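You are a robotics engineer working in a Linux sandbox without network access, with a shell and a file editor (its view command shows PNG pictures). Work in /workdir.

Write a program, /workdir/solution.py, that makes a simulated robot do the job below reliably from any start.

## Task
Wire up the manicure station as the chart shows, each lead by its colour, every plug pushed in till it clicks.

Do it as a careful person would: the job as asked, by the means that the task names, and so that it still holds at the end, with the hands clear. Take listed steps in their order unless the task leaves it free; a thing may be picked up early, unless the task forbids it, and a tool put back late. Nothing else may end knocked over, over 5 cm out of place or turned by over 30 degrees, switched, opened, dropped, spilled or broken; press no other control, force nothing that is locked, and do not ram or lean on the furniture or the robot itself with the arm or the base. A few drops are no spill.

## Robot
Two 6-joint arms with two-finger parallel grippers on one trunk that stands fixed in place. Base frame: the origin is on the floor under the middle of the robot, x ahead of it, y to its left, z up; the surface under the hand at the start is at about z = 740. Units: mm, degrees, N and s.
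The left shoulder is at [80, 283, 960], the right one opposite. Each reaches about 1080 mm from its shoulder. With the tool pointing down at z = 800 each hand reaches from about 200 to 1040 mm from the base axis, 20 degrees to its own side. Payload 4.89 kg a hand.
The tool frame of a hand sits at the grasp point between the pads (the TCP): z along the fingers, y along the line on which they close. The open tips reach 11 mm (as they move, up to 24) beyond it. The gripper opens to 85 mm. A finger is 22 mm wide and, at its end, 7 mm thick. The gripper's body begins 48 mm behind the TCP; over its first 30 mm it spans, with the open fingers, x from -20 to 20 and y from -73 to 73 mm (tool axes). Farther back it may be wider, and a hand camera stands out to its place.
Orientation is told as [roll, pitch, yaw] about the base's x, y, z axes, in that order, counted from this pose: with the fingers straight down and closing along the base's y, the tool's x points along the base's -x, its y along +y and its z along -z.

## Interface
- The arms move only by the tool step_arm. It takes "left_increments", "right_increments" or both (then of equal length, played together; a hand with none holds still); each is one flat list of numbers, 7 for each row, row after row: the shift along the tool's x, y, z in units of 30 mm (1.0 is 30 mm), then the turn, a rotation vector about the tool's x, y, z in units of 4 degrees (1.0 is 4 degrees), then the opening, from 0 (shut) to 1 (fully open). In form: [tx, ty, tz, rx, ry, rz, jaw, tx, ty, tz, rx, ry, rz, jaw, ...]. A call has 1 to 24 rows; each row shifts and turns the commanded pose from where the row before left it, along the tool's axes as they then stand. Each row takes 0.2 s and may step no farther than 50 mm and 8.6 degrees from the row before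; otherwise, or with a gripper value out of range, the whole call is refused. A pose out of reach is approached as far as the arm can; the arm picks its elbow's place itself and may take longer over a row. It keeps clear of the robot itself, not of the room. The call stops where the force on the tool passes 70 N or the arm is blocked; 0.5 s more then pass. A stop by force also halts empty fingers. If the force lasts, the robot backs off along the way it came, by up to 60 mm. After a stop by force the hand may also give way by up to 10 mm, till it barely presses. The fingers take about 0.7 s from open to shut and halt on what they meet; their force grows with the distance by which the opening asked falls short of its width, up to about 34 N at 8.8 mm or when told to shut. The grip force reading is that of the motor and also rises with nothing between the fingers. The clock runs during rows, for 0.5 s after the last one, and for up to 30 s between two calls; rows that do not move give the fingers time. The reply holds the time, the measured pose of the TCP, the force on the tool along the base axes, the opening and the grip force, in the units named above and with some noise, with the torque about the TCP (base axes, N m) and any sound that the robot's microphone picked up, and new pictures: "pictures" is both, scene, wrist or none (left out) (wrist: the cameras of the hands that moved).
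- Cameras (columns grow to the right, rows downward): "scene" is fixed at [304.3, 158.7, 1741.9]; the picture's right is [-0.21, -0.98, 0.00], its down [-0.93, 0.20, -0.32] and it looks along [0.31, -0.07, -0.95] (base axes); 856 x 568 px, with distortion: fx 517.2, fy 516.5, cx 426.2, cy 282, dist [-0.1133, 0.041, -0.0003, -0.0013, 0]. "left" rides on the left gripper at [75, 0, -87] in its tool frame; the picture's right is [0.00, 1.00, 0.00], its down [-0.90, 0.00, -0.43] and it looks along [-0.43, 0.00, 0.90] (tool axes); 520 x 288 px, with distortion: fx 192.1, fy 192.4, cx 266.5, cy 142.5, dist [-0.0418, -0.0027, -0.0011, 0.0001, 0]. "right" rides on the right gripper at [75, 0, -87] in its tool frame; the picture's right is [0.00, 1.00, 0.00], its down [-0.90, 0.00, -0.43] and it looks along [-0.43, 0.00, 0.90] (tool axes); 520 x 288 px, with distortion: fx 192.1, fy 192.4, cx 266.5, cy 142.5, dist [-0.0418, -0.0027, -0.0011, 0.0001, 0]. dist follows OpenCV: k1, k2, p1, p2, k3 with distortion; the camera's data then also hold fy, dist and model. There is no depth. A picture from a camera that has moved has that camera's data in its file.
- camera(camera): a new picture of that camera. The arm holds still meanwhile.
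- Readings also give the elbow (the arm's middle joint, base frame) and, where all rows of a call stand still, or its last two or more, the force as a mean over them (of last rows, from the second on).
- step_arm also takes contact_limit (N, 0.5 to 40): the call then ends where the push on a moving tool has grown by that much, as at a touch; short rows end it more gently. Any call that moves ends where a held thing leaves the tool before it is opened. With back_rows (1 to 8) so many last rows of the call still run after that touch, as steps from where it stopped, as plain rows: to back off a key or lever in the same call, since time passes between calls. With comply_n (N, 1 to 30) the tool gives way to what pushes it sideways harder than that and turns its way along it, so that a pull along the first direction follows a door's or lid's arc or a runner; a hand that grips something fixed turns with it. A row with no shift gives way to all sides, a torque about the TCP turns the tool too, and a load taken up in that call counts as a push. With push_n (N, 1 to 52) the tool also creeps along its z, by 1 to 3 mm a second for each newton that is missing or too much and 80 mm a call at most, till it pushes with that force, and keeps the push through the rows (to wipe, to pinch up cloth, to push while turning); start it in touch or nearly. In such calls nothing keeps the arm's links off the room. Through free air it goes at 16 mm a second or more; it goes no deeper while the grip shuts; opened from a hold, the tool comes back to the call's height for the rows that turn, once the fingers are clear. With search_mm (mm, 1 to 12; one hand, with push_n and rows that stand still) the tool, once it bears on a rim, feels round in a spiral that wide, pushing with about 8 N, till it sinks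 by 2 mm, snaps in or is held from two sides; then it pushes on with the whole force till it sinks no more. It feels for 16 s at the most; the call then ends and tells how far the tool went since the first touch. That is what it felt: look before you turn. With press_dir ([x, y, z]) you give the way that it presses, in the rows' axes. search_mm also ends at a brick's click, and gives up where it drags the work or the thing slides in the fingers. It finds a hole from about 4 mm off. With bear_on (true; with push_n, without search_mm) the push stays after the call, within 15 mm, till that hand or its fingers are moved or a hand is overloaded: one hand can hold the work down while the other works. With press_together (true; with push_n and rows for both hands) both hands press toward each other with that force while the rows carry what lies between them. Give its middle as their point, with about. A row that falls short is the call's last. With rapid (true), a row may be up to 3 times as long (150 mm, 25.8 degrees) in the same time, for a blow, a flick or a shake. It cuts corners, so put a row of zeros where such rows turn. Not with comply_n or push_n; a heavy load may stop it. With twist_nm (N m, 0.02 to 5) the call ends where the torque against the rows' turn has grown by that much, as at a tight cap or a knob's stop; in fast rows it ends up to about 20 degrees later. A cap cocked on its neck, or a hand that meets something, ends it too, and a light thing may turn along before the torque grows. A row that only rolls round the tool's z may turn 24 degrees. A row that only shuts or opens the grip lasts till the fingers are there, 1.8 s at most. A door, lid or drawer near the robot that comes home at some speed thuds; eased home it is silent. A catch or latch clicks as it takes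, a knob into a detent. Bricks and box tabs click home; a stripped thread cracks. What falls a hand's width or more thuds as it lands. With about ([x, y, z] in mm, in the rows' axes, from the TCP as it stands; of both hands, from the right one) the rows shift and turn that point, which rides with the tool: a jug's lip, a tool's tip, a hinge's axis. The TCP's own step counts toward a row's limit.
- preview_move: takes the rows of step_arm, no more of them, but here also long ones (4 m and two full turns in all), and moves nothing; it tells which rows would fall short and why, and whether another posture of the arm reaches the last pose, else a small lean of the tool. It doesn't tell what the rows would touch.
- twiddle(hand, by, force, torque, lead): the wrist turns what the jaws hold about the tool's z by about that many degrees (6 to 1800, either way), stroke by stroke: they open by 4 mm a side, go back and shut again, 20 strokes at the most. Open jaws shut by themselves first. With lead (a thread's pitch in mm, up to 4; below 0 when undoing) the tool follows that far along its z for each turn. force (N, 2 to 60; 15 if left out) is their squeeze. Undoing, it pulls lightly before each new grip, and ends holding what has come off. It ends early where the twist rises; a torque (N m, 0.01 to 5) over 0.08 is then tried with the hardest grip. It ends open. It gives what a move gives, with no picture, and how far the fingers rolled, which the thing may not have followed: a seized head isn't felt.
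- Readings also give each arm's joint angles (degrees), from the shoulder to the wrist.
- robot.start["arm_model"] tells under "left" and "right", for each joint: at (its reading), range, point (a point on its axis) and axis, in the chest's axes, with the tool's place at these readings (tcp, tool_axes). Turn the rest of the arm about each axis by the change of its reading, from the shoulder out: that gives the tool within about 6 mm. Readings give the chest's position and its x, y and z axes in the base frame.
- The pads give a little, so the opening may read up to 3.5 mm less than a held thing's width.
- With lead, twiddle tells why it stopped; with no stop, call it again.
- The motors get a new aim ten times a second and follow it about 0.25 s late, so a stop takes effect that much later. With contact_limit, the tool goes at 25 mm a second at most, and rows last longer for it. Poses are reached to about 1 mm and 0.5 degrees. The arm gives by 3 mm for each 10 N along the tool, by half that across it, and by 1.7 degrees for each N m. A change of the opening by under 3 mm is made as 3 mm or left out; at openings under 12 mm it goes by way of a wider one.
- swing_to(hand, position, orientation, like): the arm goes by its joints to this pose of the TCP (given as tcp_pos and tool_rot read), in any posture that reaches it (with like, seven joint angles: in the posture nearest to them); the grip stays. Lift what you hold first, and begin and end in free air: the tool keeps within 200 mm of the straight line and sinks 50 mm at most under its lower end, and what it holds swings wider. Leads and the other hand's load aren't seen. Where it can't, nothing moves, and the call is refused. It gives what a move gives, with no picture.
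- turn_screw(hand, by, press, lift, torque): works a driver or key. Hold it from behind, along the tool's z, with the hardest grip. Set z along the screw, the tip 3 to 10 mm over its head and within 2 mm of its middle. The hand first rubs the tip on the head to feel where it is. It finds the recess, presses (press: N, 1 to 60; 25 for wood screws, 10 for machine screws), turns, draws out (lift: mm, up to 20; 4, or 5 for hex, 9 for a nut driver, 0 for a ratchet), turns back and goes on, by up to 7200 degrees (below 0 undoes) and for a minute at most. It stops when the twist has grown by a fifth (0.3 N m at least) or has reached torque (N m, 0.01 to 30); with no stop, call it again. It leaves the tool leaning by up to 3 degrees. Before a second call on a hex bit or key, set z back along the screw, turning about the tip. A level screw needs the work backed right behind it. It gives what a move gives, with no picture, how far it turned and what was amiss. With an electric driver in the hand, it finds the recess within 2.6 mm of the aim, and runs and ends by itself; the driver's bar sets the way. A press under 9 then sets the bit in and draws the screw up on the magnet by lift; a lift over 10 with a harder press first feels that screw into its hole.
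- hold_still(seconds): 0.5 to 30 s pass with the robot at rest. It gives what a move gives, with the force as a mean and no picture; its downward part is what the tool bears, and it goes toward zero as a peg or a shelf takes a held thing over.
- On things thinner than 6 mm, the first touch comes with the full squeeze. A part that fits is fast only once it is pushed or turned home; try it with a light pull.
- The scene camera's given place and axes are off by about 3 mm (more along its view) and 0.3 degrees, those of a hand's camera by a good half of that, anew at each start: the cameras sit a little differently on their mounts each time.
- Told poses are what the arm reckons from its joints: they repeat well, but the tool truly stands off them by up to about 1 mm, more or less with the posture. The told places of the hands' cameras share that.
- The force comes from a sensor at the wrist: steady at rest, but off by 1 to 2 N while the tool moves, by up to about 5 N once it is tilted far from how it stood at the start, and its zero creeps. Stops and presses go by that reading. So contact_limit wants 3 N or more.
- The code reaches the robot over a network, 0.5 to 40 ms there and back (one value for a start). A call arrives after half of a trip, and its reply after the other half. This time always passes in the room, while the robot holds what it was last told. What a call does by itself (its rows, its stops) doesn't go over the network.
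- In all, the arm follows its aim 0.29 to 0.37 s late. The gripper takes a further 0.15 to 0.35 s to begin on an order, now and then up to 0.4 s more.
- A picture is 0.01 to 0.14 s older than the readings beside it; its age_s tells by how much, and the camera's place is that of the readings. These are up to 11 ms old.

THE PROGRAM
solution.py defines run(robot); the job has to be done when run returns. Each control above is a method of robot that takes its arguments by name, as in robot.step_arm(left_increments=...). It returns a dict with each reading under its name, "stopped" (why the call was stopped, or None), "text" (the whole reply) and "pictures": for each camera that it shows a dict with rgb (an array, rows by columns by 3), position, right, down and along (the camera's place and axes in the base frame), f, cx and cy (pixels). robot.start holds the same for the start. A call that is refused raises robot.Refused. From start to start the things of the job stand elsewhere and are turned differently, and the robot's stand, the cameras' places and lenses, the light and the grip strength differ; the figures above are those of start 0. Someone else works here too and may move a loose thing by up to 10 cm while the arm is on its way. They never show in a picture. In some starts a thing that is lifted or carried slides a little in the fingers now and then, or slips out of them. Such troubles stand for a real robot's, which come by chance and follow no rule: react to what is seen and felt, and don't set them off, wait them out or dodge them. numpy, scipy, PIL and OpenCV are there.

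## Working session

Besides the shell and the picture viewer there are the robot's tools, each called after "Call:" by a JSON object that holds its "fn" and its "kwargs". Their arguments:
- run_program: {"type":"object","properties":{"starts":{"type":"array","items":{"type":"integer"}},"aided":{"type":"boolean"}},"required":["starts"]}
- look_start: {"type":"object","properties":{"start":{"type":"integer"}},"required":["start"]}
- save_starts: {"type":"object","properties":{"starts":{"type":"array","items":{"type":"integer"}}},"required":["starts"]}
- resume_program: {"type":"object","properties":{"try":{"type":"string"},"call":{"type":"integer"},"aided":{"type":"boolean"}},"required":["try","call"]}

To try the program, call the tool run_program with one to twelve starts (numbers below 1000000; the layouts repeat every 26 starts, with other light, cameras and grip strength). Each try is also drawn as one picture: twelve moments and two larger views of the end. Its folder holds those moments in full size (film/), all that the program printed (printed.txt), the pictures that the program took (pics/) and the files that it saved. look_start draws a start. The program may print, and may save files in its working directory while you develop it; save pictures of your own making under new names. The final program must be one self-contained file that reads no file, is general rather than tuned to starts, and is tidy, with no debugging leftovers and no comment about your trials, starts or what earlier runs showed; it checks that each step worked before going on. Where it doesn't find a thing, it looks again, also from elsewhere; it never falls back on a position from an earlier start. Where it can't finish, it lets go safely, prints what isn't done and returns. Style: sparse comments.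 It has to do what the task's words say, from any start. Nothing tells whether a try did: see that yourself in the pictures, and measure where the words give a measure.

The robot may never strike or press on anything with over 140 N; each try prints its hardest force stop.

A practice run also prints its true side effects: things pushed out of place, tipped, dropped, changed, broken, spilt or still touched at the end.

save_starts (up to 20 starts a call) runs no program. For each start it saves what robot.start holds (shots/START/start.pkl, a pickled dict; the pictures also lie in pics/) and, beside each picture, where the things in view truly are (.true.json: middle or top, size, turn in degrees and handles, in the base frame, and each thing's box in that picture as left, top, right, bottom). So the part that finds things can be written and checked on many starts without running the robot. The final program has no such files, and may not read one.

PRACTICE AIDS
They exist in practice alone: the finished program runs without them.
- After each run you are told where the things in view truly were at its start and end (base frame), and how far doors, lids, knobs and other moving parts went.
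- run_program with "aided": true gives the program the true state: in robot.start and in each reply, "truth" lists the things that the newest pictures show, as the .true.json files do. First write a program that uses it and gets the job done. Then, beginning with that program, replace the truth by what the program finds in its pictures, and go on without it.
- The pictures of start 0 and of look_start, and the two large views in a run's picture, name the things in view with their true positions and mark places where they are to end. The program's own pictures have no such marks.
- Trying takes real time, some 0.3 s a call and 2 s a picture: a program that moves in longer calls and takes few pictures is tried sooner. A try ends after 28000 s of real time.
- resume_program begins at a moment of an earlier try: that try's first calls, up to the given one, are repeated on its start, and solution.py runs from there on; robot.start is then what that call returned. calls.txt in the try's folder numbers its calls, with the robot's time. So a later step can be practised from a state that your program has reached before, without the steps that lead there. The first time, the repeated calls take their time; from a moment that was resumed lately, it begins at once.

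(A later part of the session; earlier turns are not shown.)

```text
truly, at the end (base frame, mm): purple lead middle [505.0, 143.0, 744.0]; purple plug middle [617.0, 187.0, 746.0], turned -89.0 degrees; purple plug middle [615.0, 98.0, 747.0], turned -90.0 degrees; yellow lead middle [552.0, 312.0, 743.0]; yellow plug middle [667.0, 343.0, 746.0], turned -95.0 degrees; yellow plug middle [660.0, 263.0, 746.0], turned -95.0 degrees; green lead middle [581.0, -117.0, 743.0]; green plug middle [696.0, -145.0, 746.0], turned -124.0 degrees; green plug middle [652.0, -212.0, 746.0], turned -124.0 degrees; red lead middle [584.0, 67.0, 743.0]; red plug middle [672.0, 148.0, 746.0], turned -70.0 degrees; red plug middle [701.0, 73.0, 746.0], turned -69.0 degrees; blue lead middle [546.0, -305.0, 743.0]; blue plug middle [669.0, -269.0, 746.0], turned -92.0 degrees; blue plug middle [667.0, -349.0, 746.0], turned -92.0 degrees; foot pedal middle [805.0, -372.0, 768.0], turned -90.0 degrees
{'name': 'mini curing lamp', 'centre': [789.0, 338.0, 778.0], 'size': [140.0, 110.0, 76.0], 'yaw': -90.0, 'tilt': 0, 'foot_top_z': [740.0, 816.0]} 805.0 198.0
 t 1.7 p [599.7 420.2 960.7] cmd-p [ 0.3 -0.2 -0.7] rot [-0.2, -9.9, -0.1] f [ 0.  -0.3  0.1] tq [0.08, 0.01, 0.01] w 85.1 gf 0.0 stop None {}
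 t 3.5 p [600.  260.  960.2] cmd-p [ 0.   0.  -0.2] rot [-0.2, -9.9, -0.1] f [-0.2  0.4  0. ] tq [-0.02, -0.04, 0.0] w 85.1 gf 0.0 stop None {}
 t 5.2 p [599.8 100.1 960. ] cmd-p [ 0.2 -0.1  0. ] rot [-0.1, -9.9, -0.1] f [0.2 0.4 0.4] tq [-0.03, 0.05, -0.03] w 85.1 gf 0.0 stop None {}
 t 7.1 p [674.4  27.9 822.3] cmd-p [ 0.6  0.1 -0.3] rot [0.2, -25.0, -0.1] f [0.4 0.6 0.5] tq [-0.04, 0.06, -0.05] w 85.1 gf 0.1 stop None {}
 t 8.5 p [675.4  98.3 822.3] cmd-p [-0.4 -0.3 -0.3] rot [0.2, -25.0, -0.1] f [ 0.9 -0.4  0.4] tq [0.08, 0.12, 0.03] w 85.1 gf 0.1 stop None {}
 t 10.0 p [675.2 197.7 822.2] cmd-p [-0.2  0.3 -0.2] rot [0.2, -25.0, -0.1] f [ 0.4 -0.4 -0.1] tq [0.11, 0.04, -0.01] w 85.1 gf 0.1 stop None {}
 t 11.6 p [675.2 290.5 822.5] cmd-p [-0.2 -0.5 -0.5] rot [0.2, -25.0, -0.1] f [ 0.4  0.  -0.3] tq [0.03, 0.02, -0.02] w 85.1 gf 0.0 stop None {}
 t 15.6 p [ 599.3 -380.1  960.1] cmd-p [ 0.7  0.1 -0.1] rot [0.2, -10.0, 0.1] f [ 0.3 -0.2 -0.1] tq [0.02, 0.06, 0.02] w 85.1 gf 0.2 stop None {}
 t 17.4 p [ 599.6 -219.2  959.5] cmd-p [ 0.4 -0.8  0.5] rot [-0.1, -9.9, 0.0] f [-0.2 -1.6 -0.5] tq [0.22, -0.05, 0.03] w 85.1 gf 0.2 stop None {}
 t 19.1 p [600.  -59.6 959.5] cmd-p [ 0.  -0.4  0.5] rot [-0.1, -9.9, 0.1] f [-0.1 -0.5 -0.6] tq [0.07, -0.05, 0.02] w 85.1 gf 0.0 stop None {}
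 t 21.1 p [674.5  -2.3 821.5] cmd-p [0.5 0.3 0.5] rot [0.0, -24.9, -0.2] f [-0.6 -0.6 -1.1] tq [0.03, -0.19, 0.06] w 85.1 gf 0.2 stop None {}
 t 22.6 p [ 675.1 -117.1  821.9] cmd-p [-0.1  0.1  0.1] rot [0.1, -24.9, -0.2] f [-0.1 -0.6 -0.6] tq [0.05, -0.05, 0.08] w 85.1 gf 0.0 stop None {}
 t 24.4 p [ 674.8 -241.7  821.9] cmd-p [ 0.2 -0.3  0.1] rot [0.0, -24.9, -0.2] f [-0.3  0.1 -1.2] tq [-0.04, -0.11, 0.02] w 85.1 gf 0.0 stop None {}
 t 26.1 p [ 674.7 -371.8  821.7] cmd-p [ 0.3 -0.2  0.3] rot [0.1, -24.9, -0.2] f [-0.4  0.1 -0.7] tq [-0.05, -0.12, 0.02] w 85.1 gf 0.1 stop None {}

start 5: the program ran to its end; ended at 26 s after 29 calls; force stops 0; side effects: none; picture: runs/007_start5/film.png
truly, at the start (base frame, mm): purple lead middle [597.0, 189.0, 743.0]; purple plug middle [716.0, 202.0, 746.0], turned -103.0 degrees; purple plug middle [695.0, 125.0, 747.0], turned -103.0 degrees; yellow lead middle [614.0, 315.0, 743.0]; yellow plug middle [722.0, 363.0, 746.0], turned -86.0 degrees; yellow plug middle [727.0, 283.0, 746.0], turned -86.0 degrees; green lead middle [626.0, -45.0, 743.0]; green plug middle [743.0, -55.0, 746.0], turned -115.0 degrees; green plug middle [710.0, -127.0, 746.0], turned -115.0 degrees; red lead middle [696.0, 98.0, 743.0]; red plug middle [806.0, 139.0, 746.0], turned -89.0 degrees; red plug middle [807.0, 59.0, 746.0], turned -90.0 degrees; blue lead middle [635.0, -207.0, 743.0]; blue plug middle [761.0, -227.0, 746.0], turned -117.0 degrees; blue plug middle [725.0, -298.0, 746.0], turned -117.0 degrees; polish shaker middle [872.0, -67.0, 781.0], turned -92.0 degrees
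truly, at the end (base frame, mm): purple lead middle [597.0, 189.0, 743.0]; purple plug middle [716.0, 202.0, 746.0], turned -103.0 degrees; purple plug middle [695.0, 125.0, 747.0], turned -103.0 degrees; yellow lead middle [614.0, 315.0, 743.0]; yellow plug middle [722.0, 363.0, 746.0], turned -86.0 degrees; yellow plug middle [727.0, 283.0, 746.0], turned -86.0 degrees; green lead middle [626.0, -45.0, 743.0]; green plug middle [743.0, -55.0, 746.0], turned -115.0 degrees; green plug middle [710.0, -127.0, 746.0], turned -115.0 degrees; red lead middle [696.0, 98.0, 743.0]; red plug middle [806.0, 139.0, 746.0], turned -89.0 degrees; red plug middle [807.0, 59.0, 746.0], turned -90.0 degrees; blue lead middle [635.0, -207.0, 743.0]; blue plug middle [761.0, -227.0, 746.0], turned -117.0 degrees; blue plug middle [725.0, -298.0, 746.0], turned -117.0 degrees; foot pedal middle [894.0, -328.0, 768.0], turned -94.0 degrees
{'name': 'polish shaker', 'centre': [872.0, -67.0, 781.0], 'size': [75.0, 110.0, 82.0], 'yaw': -92.0, 'tilt': 0, 'foot_top_z': [740.0, 822.0]} 905.0 248.0
 t 1.7 p [600.1 420.1 959.8] cmd-p [-0.1 -0.1  0.2] rot [0.0, -10.0, -0.1] f [ 0.  -0.4  0.1] tq [0.03, 0.01, 0.02] w 85.2 gf 0.1 stop None {}
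 t 3.4 p [599.9 260.6 959.9] cmd-p [ 0.1 -0.6  0.1] rot [0.1, -10.0, -0.1] f [0.  0.3 0.6] tq [-0.08, 0.04, -0.02] w 85.2 gf 0.0 stop None {}
 t 5.0 p [600.4 100.1 960.3] cmd-p [-0.4 -0.1 -0.3] rot [0.1, -10.0, -0.1] f [-0.4  1.   0.5] tq [-0.16, -0.06, -0.01] w 85.2 gf 0.1 stop None {}
 t 7.1 p [774.2  78.5 821.4] cmd-p [ 0.8 -0.5  0.6] rot [0.0, -24.9, 0.1] f [-0.5  0.6 -0.1] tq [-0.13, -0.08, -0.01] w 85.2 gf 0.1 stop None {}
 t 8.4 p [774.7 148.4 822.2] cmd-p [ 0.3 -0.4 -0.2] rot [-0.1, -25.0, 0.1] f [-0.3  0.2  0. ] tq [-0.04, -0.05, 0.0] w 85.2 gf 0.0 stop None {}
 t 9.9 p [774.5 247.6 821.9] cmd-p [0.5 0.4 0.1] rot [-0.1, -25.0, 0.1] f [-0.2 -0.2 -0.2] tq [-0.02, -0.06, 0.01] w 85.2 gf 0.0 stop None {}
 t 11.4 p [775.  340.1 822.1] cmd-p [ 0.  -0.1 -0.1] rot [-0.1, -25.0, 0.1] f [-0.1 -0.5  0.4] tq [0.02, -0.02, 0.03] w 85.2 gf 0.1 stop None {}
 t 15.9 p [ 599.7 -380.4  960.2] cmd-p [ 0.3  0.4 -0.2] rot [0.0, -10.0, 0.2] f [0.7 0.  0.3] tq [-0.01, 0.12, 0.0] w 85.2 gf 0.0 stop None {}
 t 17.6 p [ 599.4 -219.9  960. ] cmd-p [ 0.6 -0.1  0. ] rot [-0.2, -10.1, 0.2] f [ 0.8 -0.3  0.1] tq [0.03, 0.1, 0.03] w 85.2 gf 0.0 stop None {}
 t 19.2 p [600.1 -60.1 959.9] cmd-p [-0.1  0.1  0.1] rot [-0.2, -10.1, 0.2] f [ 1.  -0.3  0.1] tq [0.04, 0.13, 0.01] w 85.2 gf 0.1 stop None {}
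 t 21.5 p [774.4  47.7 821.4] cmd-p [0.6 0.3 0.6] rot [-0.1, -25.1, -0.1] f [ 1.7 -0.5  0.5] tq [0.08, 0.23, 0.05] w 85.2 gf 0.1 stop None {}
 t 23.0 p [774.9 -67.3 821.9] cmd-p [0.1 0.3 0.1] rot [-0.1, -25.2, -0.1] f [ 2.1 -0.2 -0.1] tq [0.06, 0.24, 0.03] w 85.2 gf 0.0 stop None {}
 t 24.7 p [ 774.8 -192.1  821.7] cmd-p [0.2 0.1 0.3] rot [-0.1, -25.2, -0.1] f [ 1.7 -0.1 -0.1] tq [0.05, 0.2, 0.02] w 85.2 gf 0.1 stop None {}
 t 26.4 p [ 775.1 -322.5  822. ] cmd-p [-0.1  0.5  0. ] rot [-0.1, -25.1, -0.2] f [1.6 0.2 0.3] tq [0.0, 0.22, 0.0] w 85.2 gf 0.1 stop None {}

start 6: the program ran to its end; ended at 25 s after 29 calls; force stops 0; side effects: none; picture: runs/007_start6/film.png
truly, at the start (base frame, mm): purple lead middle [542.0, 238.0, 744.0]; purple plug middle [656.0, 269.0, 746.0], turned -95.0 degrees; purple plug middle [649.0, 189.0, 746.0], turned -95.0 degrees; yellow lead middle [535.0, 328.0, 743.0]; yellow plug middle [619.0, 413.0, 746.0], turned -65.0 degrees; yellow plug middle [652.0, 340.0, 746.0], turned -64.0 degrees; green lead middle [585.0, -85.0, 743.0]; green plug middle [702.0, -69.0, 746.0], turned -102.0 degrees; green plug middle [686.0, -147.0, 746.0], turned -102.0 degrees; red lead middle [553.0, 72.0, 743.0]; red plug middle [672.0, 76.0, 746.0], turned -108.0 degrees; red plug middle [647.0, 0.0, 746.0], turned -108.0 degrees; blue lead middle [528.0, -296.0, 743.0]; blue plug middle [643.0, -241.0, 746.0], turned -83.0 degrees; blue plug middle [653.0, -321.0, 746.0], turned -83.0 degrees; drill unit middle [795.0, -195.0, 770.0], turned -94.0 degrees
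truly, at the end (base frame, mm): purple lead middle [542.0, 238.0, 744.0]; purple plug middle [656.0, 269.0, 746.0], turned -95.0 degrees; purple plug middle [649.0, 189.0, 746.0], turned -95.0 degrees; yellow lead middle [535.0, 328.0, 743.0]; yellow plug middle [619.0, 413.0, 746.0], turned -65.0 degrees; yellow plug middle [652.0, 340.0, 746.0], turned -64.0 degrees; green lead middle [585.0, -85.0, 743.0]; green plug middle [702.0, -69.0, 746.0], turned -102.0 degrees; green plug middle [686.0, -147.0, 746.0], turned -102.0 degrees; red lead middle [553.0, 72.0, 743.0]; red plug middle [672.0, 76.0, 746.0], turned -108.0 degrees; red plug middle [647.0, 0.0, 746.0], turned -108.0 degrees; blue lead middle [528.0, -296.0, 743.0]; blue plug middle [643.0, -241.0, 746.0], turned -83.0 degrees; blue plug middle [653.0, -321.0, 746.0], turned -83.0 degrees; foot pedal middle [805.0, -322.0, 768.0], turned -90.0 degrees
{'name': 'drill unit', 'centre': [795.0, -195.0, 770.0], 'size': [120.0, 110.0, 60.0], 'yaw': -94.0, 'tilt': 0, 'foot_top_z': [740.0, 800.0]} 805.0 245.0
 t 1.4 p [600.1 420.2 960. ] cmd-p [-0.1 -0.2  0. ] rot [-0.1, -10.0, -0.1] f [-0.4  0.5 -0.7] tq [-0.05, -0.07, -0.01] w 85.1 gf 0.1 stop None {}
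 t 3.1 p [600.  260.2 960.1] cmd-p [ 0.  -0.2 -0.1] rot [0.0, -10.0, -0.1] f [-0.1  0.6 -1.2] tq [-0.06, -0.04, -0.01] w 85.1 gf 0.1 stop None {}
 t 4.8 p [599.8  99.9 959.7] cmd-p [0.2 0.1 0.3] rot [0.0, -10.0, -0.1] f [-0.2 -0.1 -0.6] tq [0.05, -0.04, 0.01] w 85.1 gf 0.1 stop None {}
 t 6.5 p [674.7  75.8 822.4] cmd-p [ 0.3 -0.8 -0.4] rot [-0.1, -24.9, 0.1] f [-0.4  1.4 -1.1] tq [-0.16, -0.14, -0.08] w 85.1 gf 0.1 stop None {}
 t 7.7 p [675.5 145.8 822.4] cmd-p [-0.5 -0.8 -0.4] rot [-0.2, -24.9, 0.1] f [ 0.   0.5 -1.5] tq [-0.04, -0.13, -0.01] w 85.1 gf 0.1 stop None {}
 t 9.2 p [675.  245.7 822.1] cmd-p [ 0.  -0.7 -0.1] rot [-0.2, -24.9, 0.1] f [-0.1  1.  -0.8] tq [-0.1, -0.09, -0.06] w 85.1 gf 0.0 stop None {}
 t 10.7 p [674.7 337.4 822.4] cmd-p [ 0.3 -0.4 -0.4] rot [-0.1, -24.9, 0.1] f [-0.3  0.6 -1.5] tq [-0.05, -0.16, -0.04] w 85.1 gf 0.1 stop None {}
 t 14.6 p [ 599.9 -380.4  960.1] cmd-p [ 0.1  0.4 -0.1] rot [0.2, -9.8, 0.2] f [-0.2  0.9 -0.7] tq [-0.15, -0.04, 0.0] w 85.1 gf 0.0 stop None {}
 t 16.3 p [ 600.4 -219.8  960. ] cmd-p [-0.4 -0.2  0. ] rot [0.0, -9.8, 0.2] f [ 0.   0.5 -0.4] tq [-0.08, -0.03, 0.01] w 85.1 gf 0.0 stop None {}
 t 17.9 p [599.7 -59.4 960.5] cmd-p [ 0.3 -0.6 -0.5] rot [0.0, -9.8, 0.2] f [-0.2  0.6 -0.1] tq [-0.08, -0.04, 0.0] w 85.1 gf 0.1 stop None {}
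 t 19.8 p [675.   45.1 821.9] cmd-p [ 0.  -0.1  0.1] rot [0.0, -25.0, 0.0] f [-0.5  0.2 -0.3] tq [-0.05, -0.09, 0.01] w 85.1 gf 0.1 stop None {}
 t 21.3 p [674.6 -69.7 822. ] cmd-p [ 0.4 -0.3  0. ] rot [0.1, -25.0, -0.1] f [ 0.   0.9 -0.1] tq [-0.14, -0.01, -0.04] w 85.1 gf 0.1 stop None {}
 t 22.9 p [ 674.8 -195.   822.2] cmd-p [ 0.2  0.  -0.2] rot [0.1, -25.0, -0.1] f [-0.7  1.  -0.8] tq [-0.15, -0.13, -0.06] w 85.1 gf 0.1 stop None {}
 t 24.6 p [ 675.  -325.3  821.8] cmd-p [0.  0.3 0.2] rot [0.1, -25.0, 0.0] f [-1.   0.6 -0.4] tq [-0.11, -0.15, -0.03] w 85.1 gf 0.1 stop None {}

start 7: the program ran to its end; ended at 26 s after 29 calls; force stops 0; side effects: none; picture: runs/007_start7/film.png
truly, at the start (base frame, mm): purple lead middle [700.0, 206.0, 743.0]; purple plug middle [818.0, 200.0, 746.0], turned -113.0 degrees; purple plug middle [787.0, 126.0, 746.0], turned -113.0 degrees; yellow lead middle [722.0, 329.0, 743.0]; yellow plug middle [838.0, 353.0, 746.0], turned -98.0 degrees; yellow plug middle [827.0, 274.0, 746.0], turned -98.0 degrees; green lead middle [733.0, -84.0, 744.0]; green plug middle [851.0, -81.0, 746.0], turned -108.0 degrees; green plug middle [826.0, -157.0, 746.0], turned -107.0 degrees; red lead middle [709.0, -37.0, 743.0]; red plug middle [785.0, 45.0, 746.0], turned -63.0 degrees; red plug middle [831.0, -19.0, 747.0], turned -68.0 degrees; blue lead middle [640.0, -332.0, 743.0]; blue plug middle [729.0, -241.0, 746.0], turned -63.0 degrees; blue plug middle [766.0, -312.0, 746.0], turned -63.0 degrees; foot pedal middle [942.0, -380.0, 768.0], turned -90.0 degrees
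truly, at the end (base frame, mm): purple lead middle [700.0, 206.0, 743.0]; purple plug middle [818.0, 200.0, 746.0], turned -113.0 degrees; purple plug middle [787.0, 126.0, 746.0], turned -113.0 degrees; yellow lead middle [722.0, 329.0, 743.0]; yellow plug middle [838.0, 353.0, 746.0], turned -98.0 degrees; yellow plug middle [827.0, 274.0, 746.0], turned -98.0 degrees; green lead middle [733.0, -84.0, 744.0]; green plug middle [851.0, -81.0, 746.0], turned -108.0 degrees; green plug middle [826.0, -157.0, 746.0], turned -107.0 degrees; red lead middle [709.0, -37.0, 743.0]; red plug middle [785.0, 45.0, 746.0], turned -63.0 degrees; red plug middle [831.0, -19.0, 747.0], turned -68.0 degrees; blue lead middle [640.0, -332.0, 743.0]; blue plug middle [729.0, -241.0, 746.0], turned -63.0 degrees; blue plug middle [766.0, -312.0, 746.0], turned -63.0 degrees; foot pedal middle [942.0, -380.0, 768.0], turned -90.0 degrees
{'name': 'foot pedal', 'centre': [942.0, -380.0, 768.0], 'size': [70.0, 110.0, 56.0], 'yaw': -90.0, 'tilt': 0, 'foot_top_z': [740.0, 796.0]} 955.0 190.0
 t 2.2 p [599.6 420.5 960.1] cmd-p [ 0.4 -0.5 -0.1] rot [0.0, -9.8, -0.2] f [-0.3 -0.7 -0.1] tq [0.09, -0.04, 0.01] w 85.1 gf 0.0 stop None {}
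 t 3.9 p [599.7 260.3 960.1] cmd-p [ 0.3 -0.3 -0.1] rot [0.1, -9.9, -0.1] f [-0.2 -0.2 -0.4] tq [0.04, -0.02, 0.01] w 85.1 gf 0.1 stop None {}
 t 5.5 p [599.4 100.3 960.5] cmd-p [ 0.6 -0.3 -0.5] rot [0.0, -9.9, -0.1] f [-0.3 -0.3 -0.3] tq [0.06, -0.04, 0.02] w 85.1 gf 0.0 stop None {}
 t 7.8 p [824.3  20.4 822.2] cmd-p [ 0.7 -0.4 -0.2] rot [0.1, -24.8, 0.1] f [-0.6 -0.9 -0.9] tq [0.1, -0.13, 0.06] w 85.1 gf 0.2 stop None {}
 t 9.2 p [824.9  90.7 822.2] cmd-p [ 0.1 -0.7 -0.2] rot [0.1, -24.9, 0.2] f [-0.7 -1.4 -1.5] tq [0.18, -0.19, 0.1] w 85.1 gf 0.0 stop None {}
 t 10.6 p [825.2 190.8 821.9] cmd-p [-0.2 -0.8  0.1] rot [0.0, -24.9, 0.2] f [-1.2 -1.3 -0.8] tq [0.17, -0.17, 0.07] w 85.1 gf 0.1 stop None {}
 t 12.1 p [825.  282.3 822.7] cmd-p [ 0.  -0.3 -0.7] rot [0.0, -25.0, 0.1] f [-0.6 -1.6 -0.7] tq [0.21, -0.1, 0.1] w 85.1 gf 0.1 stop None {}
 t 16.1 p [ 600.4 -379.6  959.7] cmd-p [-0.4 -0.4  0.3] rot [-0.2, -10.1, 0.2] f [-0.6  0.   0.7] tq [-0.01, -0.05, 0.02] w 85.1 gf 0.1 stop None {}
 t 17.8 p [ 600.1 -219.2  959.5] cmd-p [-0.1 -0.8  0.5] rot [-0.3, -10.0, 0.2] f [-0.6 -0.7  0.7] tq [0.1, -0.08, 0.03] w 85.1 gf 0.1 stop None {}
 t 19.4 p [599.7 -59.5 959.5] cmd-p [ 0.3 -0.5  0.5] rot [-0.3, -10.0, 0.2] f [-0.5 -0.1  0.8] tq [0.02, -0.05, 0.0] w 85.1 gf 0.1 stop None {}
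 t 21.7 p [824.4 -10.5 821.4] cmd-p [0.6 0.5 0.6] rot [0.2, -25.0, -0.3] f [-1.9 -0.5  1.3] tq [0.03, -0.17, 0.05] w 85.1 gf 0.1 stop None {}
 t 23.1 p [ 825.5 -125.1  822.2] cmd-p [-0.5  0.1 -0.2] rot [0.2, -25.1, -0.3] f [-1.5 -0.1  1.5] tq [-0.02, -0.11, 0.04] w 85.1 gf 0.1 stop None {}
 t 24.8 p [ 825.4 -250.3  822.5] cmd-p [-0.4  0.3 -0.5] rot [0.2, -25.1, -0.3] f [-1.8  0.   1.4] tq [-0.02, -0.15, 0.03] w 85.1 gf 0.1 stop None {}
 t 26.4 p [ 825.  -380.1  822.2] cmd-p [ 0.   0.1 -0.2] rot [0.2, -25.1, -0.3] f [-1.2 -0.1  1.4] tq [-0.03, -0.08, 0.02] w 85.1 gf 0.0 stop None {}

start 8: the program ran to its end; ended at 27 s after 29 calls; force stops 0; side effects: none; picture: runs/007_start8/film.png
truly, at the start (base frame, mm): purple lead middle [684.0, 126.0, 743.0]; purple plug middle [801.0, 143.0, 746.0], turned -103.0 degrees; purple plug middle [785.0, 64.0, 746.0], turned -102.0 degrees; yellow lead middle [574.0, 182.0, 743.0]; yellow plug middle [652.0, 269.0, 746.0], turned -62.0 degrees; yellow plug middle [695.0, 193.0, 747.0], turned -67.0 degrees; green lead middle [653.0, -186.0, 743.0]; green plug middle [755.0, -126.0, 746.0], turned -79.0 degrees; green plug middle [770.0, -204.0, 746.0], turned -79.0 degrees; red lead middle [624.0, -6.0, 743.0]; red plug middle [739.0, 24.0, 746.0], turned -95.0 degrees; red plug middle [732.0, -56.0, 746.0], turned -95.0 degrees; blue lead middle [594.0, -343.0, 743.0]; blue plug middle [721.0, -324.0, 746.0], turned -100.0 degrees; blue plug middle [707.0, -403.0, 746.0], turned -100.0 degrees; drill unit middle [888.0, -288.0, 770.0], turned -89.0 degrees
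truly, at the end (base frame, mm): purple lead middle [684.0, 126.0, 743.0]; purple plug middle [801.0, 143.0, 746.0], turned -103.0 degrees; purple plug middle [785.0, 64.0, 746.0], turned -102.0 degrees; yellow lead middle [574.0, 182.0, 743.0]; yellow plug middle [652.0, 269.0, 746.0], turned -62.0 degrees; yellow plug middle [695.0, 193.0, 747.0], turned -67.0 degrees; green lead middle [653.0, -186.0, 743.0]; green plug middle [755.0, -126.0, 746.0], turned -79.0 degrees; green plug middle [770.0, -204.0, 746.0], turned -79.0 degrees; red lead middle [624.0, -6.0, 743.0]; red plug middle [739.0, 24.0, 746.0], turned -95.0 degrees; red plug middle [732.0, -56.0, 746.0], turned -95.0 degrees; blue lead middle [594.0, -343.0, 743.0]; blue plug middle [721.0, -324.0, 746.0], turned -100.0 degrees; blue plug middle [707.0, -403.0, 746.0], turned -100.0 degrees; foot pedal middle [884.0, -428.0, 768.0], turned -93.0 degrees
{'name': 'drill unit', 'centre': [888.0, -288.0, 770.0], 'size': [120.0, 110.0, 60.0], 'yaw': -89.0, 'tilt': 0, 'foot_top_z': [740.0, 800.0]} 905.0 152.0
 t 3.3 p [600.5 419.8 960.1] cmd-p [-0.5  0.2 -0.1] rot [0.1, -9.9, 0.1] f [-0.4 -0.8  0.5] tq [0.1, -0.04, 0.0] w 85.2 gf 0.2 stop None {}
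 t 5.7 p [600.  260.1 959.8] cmd-p [ 0.  -0.1  0.2] rot [0.1, -9.9, 0.1] f [-0.4  0.2  0.6] tq [-0.02, -0.04, 0.0] w 85.2 gf 0.0 stop None {}
 t 7.3 p [600.4  99.6 960.1] cmd-p [-0.4  0.4 -0.1] rot [0.2, -9.9, 0.1] f [-0.6 -0.7  0.5] tq [0.1, -0.07, 0.01] w 85.2 gf 0.0 stop None {}
 t 9.5 p [775.  -18.6 822.1] cmd-p [ 0.   0.6 -0.1] rot [-0.1, -24.7, 0.2] f [-1.  -0.1  0.5] tq [0.01, -0.09, -0.02] w 85.2 gf 0.1 stop None {}
 t 10.8 p [775.4  51.3 822.4] cmd-p [-0.4  0.7 -0.4] rot [-0.2, -24.8, 0.2] f [-0.7 -0.2  1.1] tq [0.03, -0.01, -0.01] w 85.2 gf 0.0 stop None {}
 t 12.2 p [775.5 151.8 822.2] cmd-p [-0.5  0.2 -0.2] rot [-0.2, -24.8, 0.3] f [-0.7 -0.4  1.2] tq [0.05, -0.03, -0.02] w 85.2 gf 0.2 stop None {}
 t 13.6 p [775.2 243.8 822.6] cmd-p [-0.2  0.2 -0.6] rot [-0.2, -24.8, 0.2] f [-1.3 -0.7  0.5] tq [0.09, -0.13, 0.0] w 85.2 gf 0.1 stop None {}
 t 17.6 p [ 600.  -380.3  959.7] cmd-p [0.  0.3 0.3] rot [0.1, -9.9, 0.1] f [0.4 0.2 0.4] tq [-0.03, 0.03, 0.02] w 85.2 gf 0.1 stop None {}
 t 19.2 p [ 599.6 -219.7  960. ] cmd-p [ 0.4 -0.3  0. ] rot [0.0, -9.8, 0.1] f [ 0.6 -0.3  0. ] tq [0.03, 0.07, 0.01] w 85.2 gf 0.1 stop None {}
 t 20.8 p [599.8 -59.8 959.7] cmd-p [ 0.2 -0.2  0.3] rot [-0.1, -9.8, 0.1] f [0.7 0.2 0.4] tq [-0.05, 0.07, -0.01] w 85.2 gf 0.1 stop None {}
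 t 22.8 p [774.5 -48.  821.4] cmd-p [0.5 0.  0.6] rot [0.1, -24.6, -0.2] f [ 1.  -0.4  0.3] tq [0.01, 0.1, 0.03] w 85.2 gf 0.0 stop None {}
 t 24.2 p [ 774.6 -163.2  821.8] cmd-p [0.4 0.2 0.2] rot [0.2, -24.9, -0.1] f [ 1.4 -0.1  0.6] tq [-0.01, 0.22, 0.02] w 85.2 gf 0.1 stop None {}
 t 25.8 p [ 774.5 -288.8  821.8] cmd-p [0.5 0.8 0.2] rot [0.2, -24.9, -0.2] f [0.9 0.3 0.1] tq [-0.05, 0.1, -0.02] w 85.2 gf 0.1 stop None {}
 t 27.4 p [ 774.2 -418.1  822. ] cmd-p [0.8 0.1 0. ] rot [0.2, -24.9, -0.1] f [0.9 0.5 0.2] tq [-0.08, 0.13, -0.02] w 85.2 gf 0.2 stop None {}

start 9: the program ran to its end; ended at 25 s after 29 calls; force stops 0; side effects: none; picture: runs/007_start9/film.png
truly, at the start (base frame, mm): purple lead middle [547.0, 117.0, 743.0]; purple plug middle [651.0, 172.0, 746.0], turned -82.0 degrees; purple plug middle [663.0, 93.0, 746.0], turned -82.0 degrees; yellow lead middle [520.0, 258.0, 743.0]; yellow plug middle [633.0, 294.0, 746.0], turned -92.0 degrees; yellow plug middle [630.0, 214.0, 746.0], turned -92.0 degrees; green lead middle [532.0, -151.0, 744.0]; green plug middle [645.0, -148.0, 746.0], turned -108.0 degrees; green plug middle [630.0, -222.0, 746.0], turned -111.0 degrees; red lead middle [515.0, -53.0, 744.0]; red plug middle [622.0, 12.0, 746.0], turned -75.0 degrees; red plug middle [623.0, -66.0, 746.0], turned -73.0 degrees; blue lead middle [467.0, -324.0, 742.0]; blue plug middle [595.0, -314.0, 746.0], turned -103.0 degrees; blue plug middle [576.0, -392.0, 746.0], turned -103.0 degrees; drill unit middle [805.0, -295.0, 770.0], turned -90.0 degrees
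truly, at the end (base frame, mm): purple lead middle [547.0, 117.0, 743.0]; purple plug middle [651.0, 172.0, 746.0], turned -82.0 degrees; purple plug middle [663.0, 93.0, 746.0], turned -82.0 degrees; yellow lead middle [520.0, 258.0, 743.0]; yellow plug middle [633.0, 294.0, 746.0], turned -92.0 degrees; yellow plug middle [630.0, 214.0, 746.0], turned -92.0 degrees; green lead middle [532.0, -151.0, 744.0]; green plug middle [645.0, -148.0, 746.0], turned -108.0 degrees; green plug middle [630.0, -222.0, 746.0], turned -111.0 degrees; red lead middle [515.0, -53.0, 744.0]; red plug middle [622.0, 12.0, 746.0], turned -75.0 degrees; red plug middle [623.0, -66.0, 746.0], turned -73.0 degrees; blue lead middle [467.0, -324.0, 742.0]; blue plug middle [595.0, -314.0, 746.0], turned -103.0 degrees; blue plug middle [576.0, -392.0, 746.0], turned -103.0 degrees; foot pedal middle [797.0, -409.0, 768.0], turned -92.0 degrees
{'name': 'drill unit', 'centre': [805.0, -295.0, 770.0], 'size': [120.0, 110.0, 60.0], 'yaw': -90.0, 'tilt': 0, 'foot_top_z': [740.0, 800.0]} 805.0 145.0
 t 2.2 p [599.5 420.  959.9] cmd-p [0.5 0.  0.1] rot [-0.2, -10.1, -0.1] f [ 0.1 -0.2 -0.9] tq [0.01, -0.01, 0.0] w 85.1 gf 0.1 stop None {}
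 t 3.8 p [599.8 260.  959.8] cmd-p [0.2 0.  0.2] rot [0.0, -10.1, -0.1] f [ 0.2 -0.4 -0.9] tq [0.03, 0.0, -0.01] w 85.1 gf 0.0 stop None {}
 t 5.5 p [599.8  99.9 960.1] cmd-p [ 0.2  0.1 -0.1] rot [0.0, -10.2, -0.1] f [ 0.4  0.2 -0.6] tq [-0.03, 0.06, -0.01] w 85.1 gf 0.0 stop None {}
 t 7.5 p [674.6 -24.9 822. ] cmd-p [ 0.4 -0.1  0. ] rot [-0.2, -24.9, 0.2] f [ 0.   0.6 -2.4] tq [-0.09, -0.15, -0.05] w 85.1 gf 0.0 stop None {}
 t 8.7 p [674.4  45.4 821.7] cmd-p [ 0.6 -0.4  0.3] rot [-0.2, -24.9, 0.3] f [ 0.1 -0.4 -2.8] tq [0.06, -0.19, 0.0] w 85.1 gf 0.0 stop None {}
 t 10.1 p [675.2 144.8 822.6] cmd-p [-0.2  0.2 -0.6] rot [-0.2, -24.9, 0.2] f [ 0.9 -0.2 -3.1] tq [-0.01, -0.11, -0.03] w 85.1 gf 0.0 stop None {}
 t 11.5 p [674.9 237.8 821.8] cmd-p [ 0.1 -0.8  0.2] rot [-0.2, -24.9, 0.3] f [-0.1 -0.4 -2.5] tq [0.02, -0.19, -0.01] w 85.1 gf 0.1 stop None {}
 t 15.1 p [ 600.  -379.8  960.3] cmd-p [ 0.  -0.2 -0.3] rot [0.1, -10.0, 0.0] f [0.  0.4 0.6] tq [-0.04, 0.01, -0.02] w 85.1 gf 0.1 stop None {}
 t 16.7 p [ 600.4 -219.4  959.9] cmd-p [-0.4 -0.6  0.1] rot [0.0, -9.9, 0.0] f [-0.2  0.   0.5] tq [-0.02, -0.03, 0.01] w 85.1 gf 0.1 stop None {}
 t 18.3 p [599.6 -60.1 960.3] cmd-p [ 0.4  0.1 -0.3] rot [0.0, -9.9, 0.0] f [ 0.1 -0.2  0.3] tq [0.03, 0.0, 0.01] w 85.1 gf 0.1 stop None {}
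 t 19.9 p [674.7 -55.6 822.1] cmd-p [ 0.3  0.6 -0.1] rot [0.0, -24.8, -0.1] f [-0.8  0.   0.9] tq [-0.01, -0.05, -0.02] w 85.1 gf 0.0 stop None {}
 t 21.3 p [ 675.5 -170.3  822.4] cmd-p [-0.5  0.3 -0.4] rot [0.1, -24.9, -0.1] f [-0.6  0.6  0.1] tq [-0.09, -0.07, -0.03] w 85.1 gf 0.1 stop None {}
 t 22.9 p [ 675.1 -295.5  822.7] cmd-p [-0.1  0.5 -0.7] rot [0.1, -24.9, -0.1] f [-0.4  0.4  0.4] tq [-0.06, -0.02, -0.03] w 85.1 gf 0.0 stop None {}
 t 24.5 p [ 675.2 -425.1  822.6] cmd-p [-0.2  0.1 -0.6] rot [0.1, -24.9, -0.1] f [-0.4  0.5  0. ] tq [-0.06, -0.06, -0.03] w 85.1 gf 0.0 stop None {}

start 10: the program ran to its end; ended at 27 s after 29 calls; force stops 0; side effects: none; picture: runs/007_start10/film.png
truly, at the start (base frame, mm): purple lead middle [691.0, 140.0, 743.0]; purple plug middle [780.0, 218.0, 746.0], turned -68.0 degrees; purple plug middle [809.0, 144.0, 746.0], turned -68.0 degrees; yellow lead middle [688.0, 394.0, 743.0]; yellow plug middle [804.0, 374.0, 746.0], turned -120.0 degrees; yellow plug middle [765.0, 304.0, 746.0], turned -120.0 degrees; green lead middle [617.0, -88.0, 742.0]; green plug middle [716.0, -23.0, 746.0], turned -77.0 degrees; green plug middle [735.0, -101.0, 746.0], turned -77.0 degrees; red lead middle [666.0, 22.0, 743.0]; red plug middle [770.0, 80.0, 746.0], turned -81.0 degrees; red plug middle [783.0, 1.0, 746.0], turned -81.0 degrees; blue lead middle [647.0, -211.0, 743.0]; blue plug middle [769.0, -172.0, 746.0], turned -91.0 degrees; blue plug middle [768.0, -252.0, 746.0], turned -91.0 degrees; foot pedal middle [931.0, -365.0, 768.0], turned -91.0 degrees
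truly, at the end (base frame, mm): purple lead middle [691.0, 140.0, 743.0]; purple plug middle [780.0, 218.0, 746.0], turned -68.0 degrees; purple plug middle [809.0, 144.0, 746.0], turned -68.0 degrees; yellow lead middle [688.0, 394.0, 743.0]; yellow plug middle [804.0, 374.0, 746.0], turned -120.0 degrees; yellow plug middle [765.0, 304.0, 746.0], turned -120.0 degrees; green lead middle [617.0, -88.0, 742.0]; green plug middle [716.0, -23.0, 746.0], turned -77.0 degrees; green plug middle [735.0, -101.0, 746.0], turned -77.0 degrees; red lead middle [666.0, 22.0, 743.0]; red plug middle [770.0, 80.0, 746.0], turned -81.0 degrees; red plug middle [783.0, 1.0, 746.0], turned -81.0 degrees; blue lead middle [647.0, -211.0, 743.0]; blue plug middle [769.0, -172.0, 746.0], turned -91.0 degrees; blue plug middle [768.0, -252.0, 746.0], turned -91.0 degrees; foot pedal middle [931.0, -365.0, 768.0], turned -91.0 degrees
{'name': 'foot pedal', 'centre': [931.0, -365.0, 768.0], 'size': [70.0, 110.0, 56.0], 'yaw': -91.0, 'tilt': 0, 'foot_top_z': [740.0, 796.0]} 955.0 205.0
 t 2.1 p [600.  420.2 960.3] cmd-p [ 0.  -0.2 -0.3] rot [-0.1, -9.9, -0.2] f [ 0.9 -0.6 -0.1] tq [0.09, 0.11, 0.0] w 85.2 gf 0.0 stop None {}
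 t 3.8 p [599.7 259.9 960.3] cmd-p [ 0.3  0.1 -0.3] rot [0.0, -9.9, -0.2] f [ 0.2 -0.6 -0.4] tq [0.08, 0.02, 0.01] w 85.2 gf 0.1 stop None {}
 t 5.5 p [599.7 100.1 960. ] cmd-p [ 0.3 -0.1  0. ] rot [0.0, -9.9, -0.2] f [ 0.8 -0.9 -0.4] tq [0.13, 0.11, 0.0] w 85.2 gf 0.0 stop None {}
 t 7.8 p [824.6  34.6 822.3] cmd-p [ 0.4  0.4 -0.3] rot [0.1, -25.1, 0.0] f [ 0.1 -1.2  0.1] tq [0.14, 0.03, 0.05] w 85.2 gf 0.0 stop None {}
 t 9.1 p [825.2 105.3 822.2] cmd-p [-0.2 -0.3 -0.2] rot [0.0, -25.2, 0.0] f [ 1.1 -1.3 -0.1] tq [0.18, 0.13, 0.05] w 85.2 gf 0.1 stop None {}
 t 10.6 p [825.1 204.7 822.3] cmd-p [-0.1  0.3 -0.3] rot [0.0, -25.2, 0.0] f [ 1.3 -1.2 -0.1] tq [0.17, 0.16, 0.06] w 85.2 gf 0.1 stop None {}
 t 12.1 p [824.7 296.7 822.3] cmd-p [ 0.3  0.3 -0.3] rot [0.0, -25.2, 0.0] f [ 0.7 -2.  -0.4] tq [0.25, 0.06, 0.11] w 85.2 gf 0.1 stop None {}
 t 16.2 p [ 600.  -379.7  960.6] cmd-p [ 0.  -0.3 -0.6] rot [0.1, -9.8, 0.0] f [-0.5  0.2  0. ] tq [-0.02, -0.05, 0.01] w 85.2 gf 0.1 stop None {}
 t 17.9 p [ 599.5 -219.7  959.7] cmd-p [ 0.5 -0.3  0.3] rot [0.0, -10.1, -0.1] f [-0.7 -1.  -0.2] tq [0.15, -0.13, 0.0] w 85.2 gf 0.1 stop None {}
 t 19.6 p [599.5 -59.7 959.5] cmd-p [ 0.5 -0.3  0.5] rot [0.0, -10.1, -0.1] f [-0.4 -0.2 -0.4] tq [0.03, -0.07, -0.01] w 85.2 gf 0.1 stop None {}
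 t 21.9 p [824.5   5.5 821.8] cmd-p [ 0.5 -0.5  0.2] rot [0.2, -24.9, -0.3] f [-0.4 -0.1 -0.3] tq [0.05, -0.09, 0.0] w 85.2 gf 0.1 stop None {}
 t 23.4 p [ 824.8 -109.3  822.2] cmd-p [ 0.2 -0.7 -0.2] rot [0.3, -25.0, -0.3] f [-0.6  0.5 -0.5] tq [-0.03, -0.07, -0.07] w 85.2 gf 0.1 stop None {}
 t 25.1 p [ 825.4 -234.9  822. ] cmd-p [-0.4 -0.1  0. ] rot [0.3, -25.0, -0.4] f [-0.8  0.3 -0.7] tq [0.0, -0.11, -0.08] w 85.2 gf 0.1 stop None {}
 t 26.8 p [ 825.1 -365.   822.1] cmd-p [-0.1  0.  -0.1] rot [0.3, -25.0, -0.3] f [-0.7  0.2 -0.3] tq [-0.02, -0.07, -0.05] w 85.2 gf 0.0 stop None {}

start 11: the program ran to its end; ended at 27 s after 29 calls; force stops 0; side effects: none; picture: runs/007_start11/film.png
truly, at the start (base frame, mm): purple lead middle [519.0, -5.0, 742.0]; purple plug middle [629.0, 37.0, 746.0], turned -88.0 degrees; purple plug middle [631.0, -43.0, 746.0], turned -89.0 degrees; yellow lead middle [584.0, 204.0, 743.0]; yellow plug middle [691.0, 254.0, 746.0], turned -84.0 degrees; yellow plug middle [699.0, 175.0, 746.0], turned -84.0 degrees; green lead middle [613.0, -209.0, 743.0]; green plug middle [724.0, -169.0, 746.0], turned -90.0 degrees; green plug middle [725.0, -249.0, 746.0], turned -90.0 degrees; red lead middle [584.0, 20.0, 744.0]; red plug middle [671.0, 101.0, 746.0], turned -68.0 degrees; red plug middle [702.0, 27.0, 746.0], turned -67.0 degrees; blue lead middle [601.0, -396.0, 743.0]; blue plug middle [691.0, -304.0, 746.0], turned -63.0 degrees; blue plug middle [728.0, -375.0, 746.0], turned -63.0 degrees; polish shaker middle [849.0, -165.0, 781.0], turned -95.0 degrees
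truly, at the end (base frame, mm): purple lead middle [519.0, -5.0, 742.0]; purple plug middle [629.0, 37.0, 746.0], turned -88.0 degrees; purple plug middle [631.0, -43.0, 746.0], turned -89.0 degrees; yellow lead middle [584.0, 204.0, 743.0]; yellow plug middle [691.0, 254.0, 746.0], turned -84.0 degrees; yellow plug middle [699.0, 175.0, 746.0], turned -84.0 degrees; green lead middle [613.0, -209.0, 743.0]; green plug middle [724.0, -169.0, 746.0], turned -90.0 degrees; green plug middle [725.0, -249.0, 746.0], turned -90.0 degrees; red lead middle [584.0, 20.0, 744.0]; red plug middle [671.0, 101.0, 746.0], turned -68.0 degrees; red plug middle [702.0, 27.0, 746.0], turned -67.0 degrees; blue lead middle [601.0, -396.0, 743.0]; blue plug middle [691.0, -304.0, 746.0], turned -63.0 degrees; blue plug middle [728.0, -375.0, 746.0], turned -63.0 degrees; foot pedal middle [833.0, -423.0, 768.0], turned -90.0 degrees
{'name': 'polish shaker', 'centre': [849.0, -165.0, 781.0], 'size': [75.0, 110.0, 82.0], 'yaw': -95.0, 'tilt': 0, 'foot_top_z': [740.0, 822.0]} 855.0 150.0
 t 2.3 p [600.1 419.8 960.3] cmd-p [-0.1  0.2 -0.3] rot [0.0, -10.0, -0.2] f [ 0.2 -0.4  0.2] tq [0.06, 0.03, 0.0] w 85.2 gf 0.1 stop None {}
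 t 4.1 p [600.1 259.4 959.7] cmd-p [-0.1  0.6  0.3] rot [0.0, -10.0, -0.2] f [-0.1  0.2  0.4] tq [-0.04, 0.01, -0.01] w 85.2 gf 0.0 stop None {}
 t 5.8 p [599.9  99.8 960.1] cmd-p [ 0.1  0.2 -0.1] rot [0.0, -10.0, -0.2] f [-0.3  0.9  0.6] tq [-0.13, -0.03, -0.02] w 85.2 gf 0.1 stop None {}
 t 8.0 p [724.8 -20.5 822.2] cmd-p [ 0.2  0.5 -0.2] rot [0.2, -24.9, 0.0] f [-0.5  0.2  1.1] tq [-0.05, -0.03, -0.02] w 85.2 gf 0.1 stop None {}
 t 9.3 p [725.5  49.5 822.3] cmd-p [-0.5  0.5 -0.3] rot [0.0, -25.0, 0.1] f [ 0.2 -0.8  0.6] tq [0.11, 0.04, 0.03] w 85.2 gf 0.0 stop None {}
 t 10.9 p [725.3 149.7 822.5] cmd-p [-0.3  0.3 -0.5] rot [0.0, -25.0, 0.1] f [-0.4 -0.9  0.4] tq [0.11, -0.06, 0.05] w 85.2 gf 0.2 stop None {}
 t 12.4 p [724.9 241.9 822.2] cmd-p [ 0.1  0.1 -0.2] rot [0.0, -25.0, 0.1] f [ 0.2 -0.6  1. ] tq [0.07, 0.05, 0.02] w 85.2 gf 0.0 stop None {}
 t 16.9 p [ 599.9 -380.5  959.8] cmd-p [0.1 0.5 0.2] rot [0.2, -9.9, -0.2] f [-0.5 -0.2  0.1] tq [0.03, -0.06, 0.01] w 85.2 gf 0.0 stop None {}
 t 18.6 p [ 600.1 -219.6  960.3] cmd-p [-0.1 -0.4 -0.3] rot [0.0, -9.9, -0.2] f [-0.1 -0.6  0. ] tq [0.09, -0.01, 0.03] w 85.2 gf 0.0 stop None {}
 t 20.4 p [600.3 -59.3 960.5] cmd-p [-0.3 -0.7 -0.5] rot [0.0, -9.9, -0.2] f [-0.2 -0.1  0.1] tq [0.02, -0.03, 0.02] w 85.2 gf 0.1 stop None {}
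 t 22.3 p [725.5 -50.  822. ] cmd-p [-0.5  0.   0. ] rot [-0.1, -25.1, -0.2] f [-0.7  0.1  0.2] tq [-0.02, -0.11, 0.03] w 85.2 gf 0.1 stop None {}
 t 23.9 p [ 725.2 -165.   821.8] cmd-p [-0.2  0.   0.2] rot [-0.1, -25.1, -0.3] f [-0.6  0.1  0.4] tq [-0.02, -0.06, -0.01] w 85.2 gf 0.0 stop None {}
 t 25.6 p [ 724.9 -290.   822.1] cmd-p [ 0.1  0.  -0.1] rot [-0.1, -25.1, -0.2] f [-0.3  0.2  0.6] tq [-0.01, 0.01, 0.01] w 85.2 gf 0.1 stop None {}
 t 27.4 p [ 725.2 -420.   822.1] cmd-p [-0.2  0.  -0.1] rot [0.0, -25.1, -0.3] f [-0.5  0.4  0.1] tq [-0.05, -0.03, -0.01] w 85.2 gf 0.1 stop None {}

start 12: the program ran to its end; ended at 26 s after 29 calls; force stops 0; side effects: none; picture: runs/007_start12/film.png
truly, at the start (base frame, mm): purple lead middle [570.0, 177.0, 745.0]; purple plug middle [683.0, 218.0, 747.0], turned -89.0 degrees; purple plug middle [679.0, 141.0, 747.0], turned -89.0 degrees; yellow lead middle [590.0, 254.0, 744.0]; yellow plug middle [661.0, 347.0, 746.0], turned -57.0 degrees; yellow plug middle [706.0, 281.0, 746.0], turned -56.0 degrees; green lead middle [569.0, -82.0, 743.0]; green plug middle [675.0, -29.0, 746.0], turned -83.0 degrees; green plug middle [684.0, -109.0, 746.0], turned -83.0 degrees; red lead middle [575.0, 113.0, 743.0]; red plug middle [691.0, 93.0, 746.0], turned -118.0 degrees; red plug middle [653.0, 24.0, 746.0], turned -119.0 degrees; blue lead middle [591.0, -296.0, 743.0]; blue plug middle [689.0, -214.0, 746.0], turned -68.0 degrees; blue plug middle [719.0, -288.0, 746.0], turned -68.0 degrees; drill unit middle [844.0, -207.0, 770.0], turned -93.0 degrees
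truly, at the end (base frame, mm): purple lead middle [570.0, 177.0, 745.0]; purple plug middle [683.0, 218.0, 747.0], turned -89.0 degrees; purple plug middle [679.0, 141.0, 747.0], turned -89.0 degrees; yellow lead middle [590.0, 254.0, 744.0]; yellow plug middle [661.0, 347.0, 746.0], turned -57.0 degrees; yellow plug middle [706.0, 281.0, 746.0], turned -56.0 degrees; green plug middle [684.0, -109.0, 746.0], turned -83.0 degrees; red lead middle [575.0, 113.0, 743.0]; red plug middle [691.0, 93.0, 746.0], turned -118.0 degrees; blue lead middle [591.0, -296.0, 743.0]; blue plug middle [689.0, -214.0, 746.0], turned -68.0 degrees; blue plug middle [719.0, -288.0, 746.0], turned -68.0 degrees; foot pedal middle [837.0, -331.0, 768.0], turned -89.0 degrees; drill unit middle [844.0, -207.0, 770.0], turned -93.0 degrees; polish shaker middle [835.0, -81.0, 781.0], turned -102.0 degrees; mini curing lamp middle [844.0, 393.0, 778.0], turned -91.0 degrees
{'name': 'drill unit', 'centre': [844.0, -207.0, 770.0], 'size': [120.0, 110.0, 60.0], 'yaw': -93.0, 'tilt': 0, 'foot_top_z': [740.0, 800.0]} 855.0 233.0
 t 1.9 p [599.6 420.3 960. ] cmd-p [ 0.4 -0.3  0. ] rot [0.0, -9.8, -0.1] f [ 1.2 -0.5  0.3] tq [0.07, 0.18, 0.01] w 85.3 gf 0.0 stop None {}
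 t 3.6 p [600.1 260.2 960.2] cmd-p [-0.1 -0.2 -0.2] rot [0.1, -9.8, -0.1] f [ 1.2 -0.6  0.4] tq [0.1, 0.2, -0.02] w 85.3 gf 0.1 stop None {}
 t 5.3 p [600.3 100.  960. ] cmd-p [-0.3  0.   0. ] rot [0.1, -9.8, -0.1] f [ 1.1 -0.2  0.5] tq [0.04, 0.19, -0.02] w 85.3 gf 0.1 stop None {}
 t 7.2 p [725.   63.1 821.9] cmd-p [ 0.  -0.1  0.1] rot [0.0, -24.9, 0.0] f [ 0.9 -0.7  0.8] tq [0.09, 0.21, 0.04] w 85.3 gf 0.0 stop None {}
 t 8.5 p [724.9 133.4 822.1] cmd-p [ 0.1 -0.4 -0.1] rot [-0.1, -24.9, 0.0] f [ 2.  -0.7  0.6] tq [0.09, 0.37, 0.02] w 85.3 gf 0.0 stop None {}
 t 10.1 p [725.1 233.1 822. ] cmd-p [-0.1 -0.1  0. ] rot [-0.1, -24.9, 0.0] f [ 2.2 -0.6 -0.1] tq [0.07, 0.32, -0.01] w 85.3 gf 0.1 stop None {}
 t 11.6 p [724.9 324.9 821.9] cmd-p [0.1 0.1 0.1] rot [-0.1, -24.9, 0.0] f [ 2.2 -0.2  0.5] tq [0.02, 0.35, -0.01] w 85.3 gf 0.0 stop None {}
 t 15.6 p [ 600.1 -379.6  960. ] cmd-p [-0.1 -0.4  0. ] rot [-0.1, -9.9, 0.1] f [0.6 0.7 0.3] tq [-0.08, 0.09, 0.0] w 85.3 gf 0.1 stop None {}
 t 17.2 p [ 600.1 -219.4  959.7] cmd-p [-0.1 -0.6  0.3] rot [-0.2, -9.8, 0.1] f [ 0.7  0.5 -0.3] tq [-0.08, 0.07, 0.01] w 85.3 gf 0.0 stop None {}
 t 19.0 p [600.2 -59.9 960.3] cmd-p [-0.2 -0.1 -0.3] rot [-0.2, -9.8, 0.1] f [ 0.  -0.1 -0.7] tq [0.01, -0.04, 0.01] w 85.3 gf 0.1 stop None {}
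 t 21.1 p [724.8  32.8 821.9] cmd-p [0.2 0.2 0.1] rot [0.2, -24.9, -0.3] f [ 1.8 -0.9 -0.8] tq [0.13, 0.19, 0.06] w 85.3 gf 0.0 stop None {}
 t 22.6 p [724.7 -82.6 822.2] cmd-p [ 0.3  0.6 -0.2] rot [0.0, -25.2, -0.1] f [ 1.9  0.5 -0.8] tq [-0.05, 0.2, -0.04] w 85.3 gf 0.0 stop None {}
 t 24.3 p [ 724.9 -206.7  822. ] cmd-p [ 0.1 -0.3  0. ] rot [0.0, -25.2, -0.1] f [ 2.   0.2 -0.2] tq [0.0, 0.26, -0.01] w 85.3 gf 0.0 stop None {}
 t 26.0 p [ 725.2 -337.   822.6] cmd-p [-0.2  0.  -0.6] rot [0.0, -25.2, -0.1] f [ 0.   0.3 -0.7] tq [-0.01, -0.04, -0.02] w 85.3 gf 0.1 stop None {}
```

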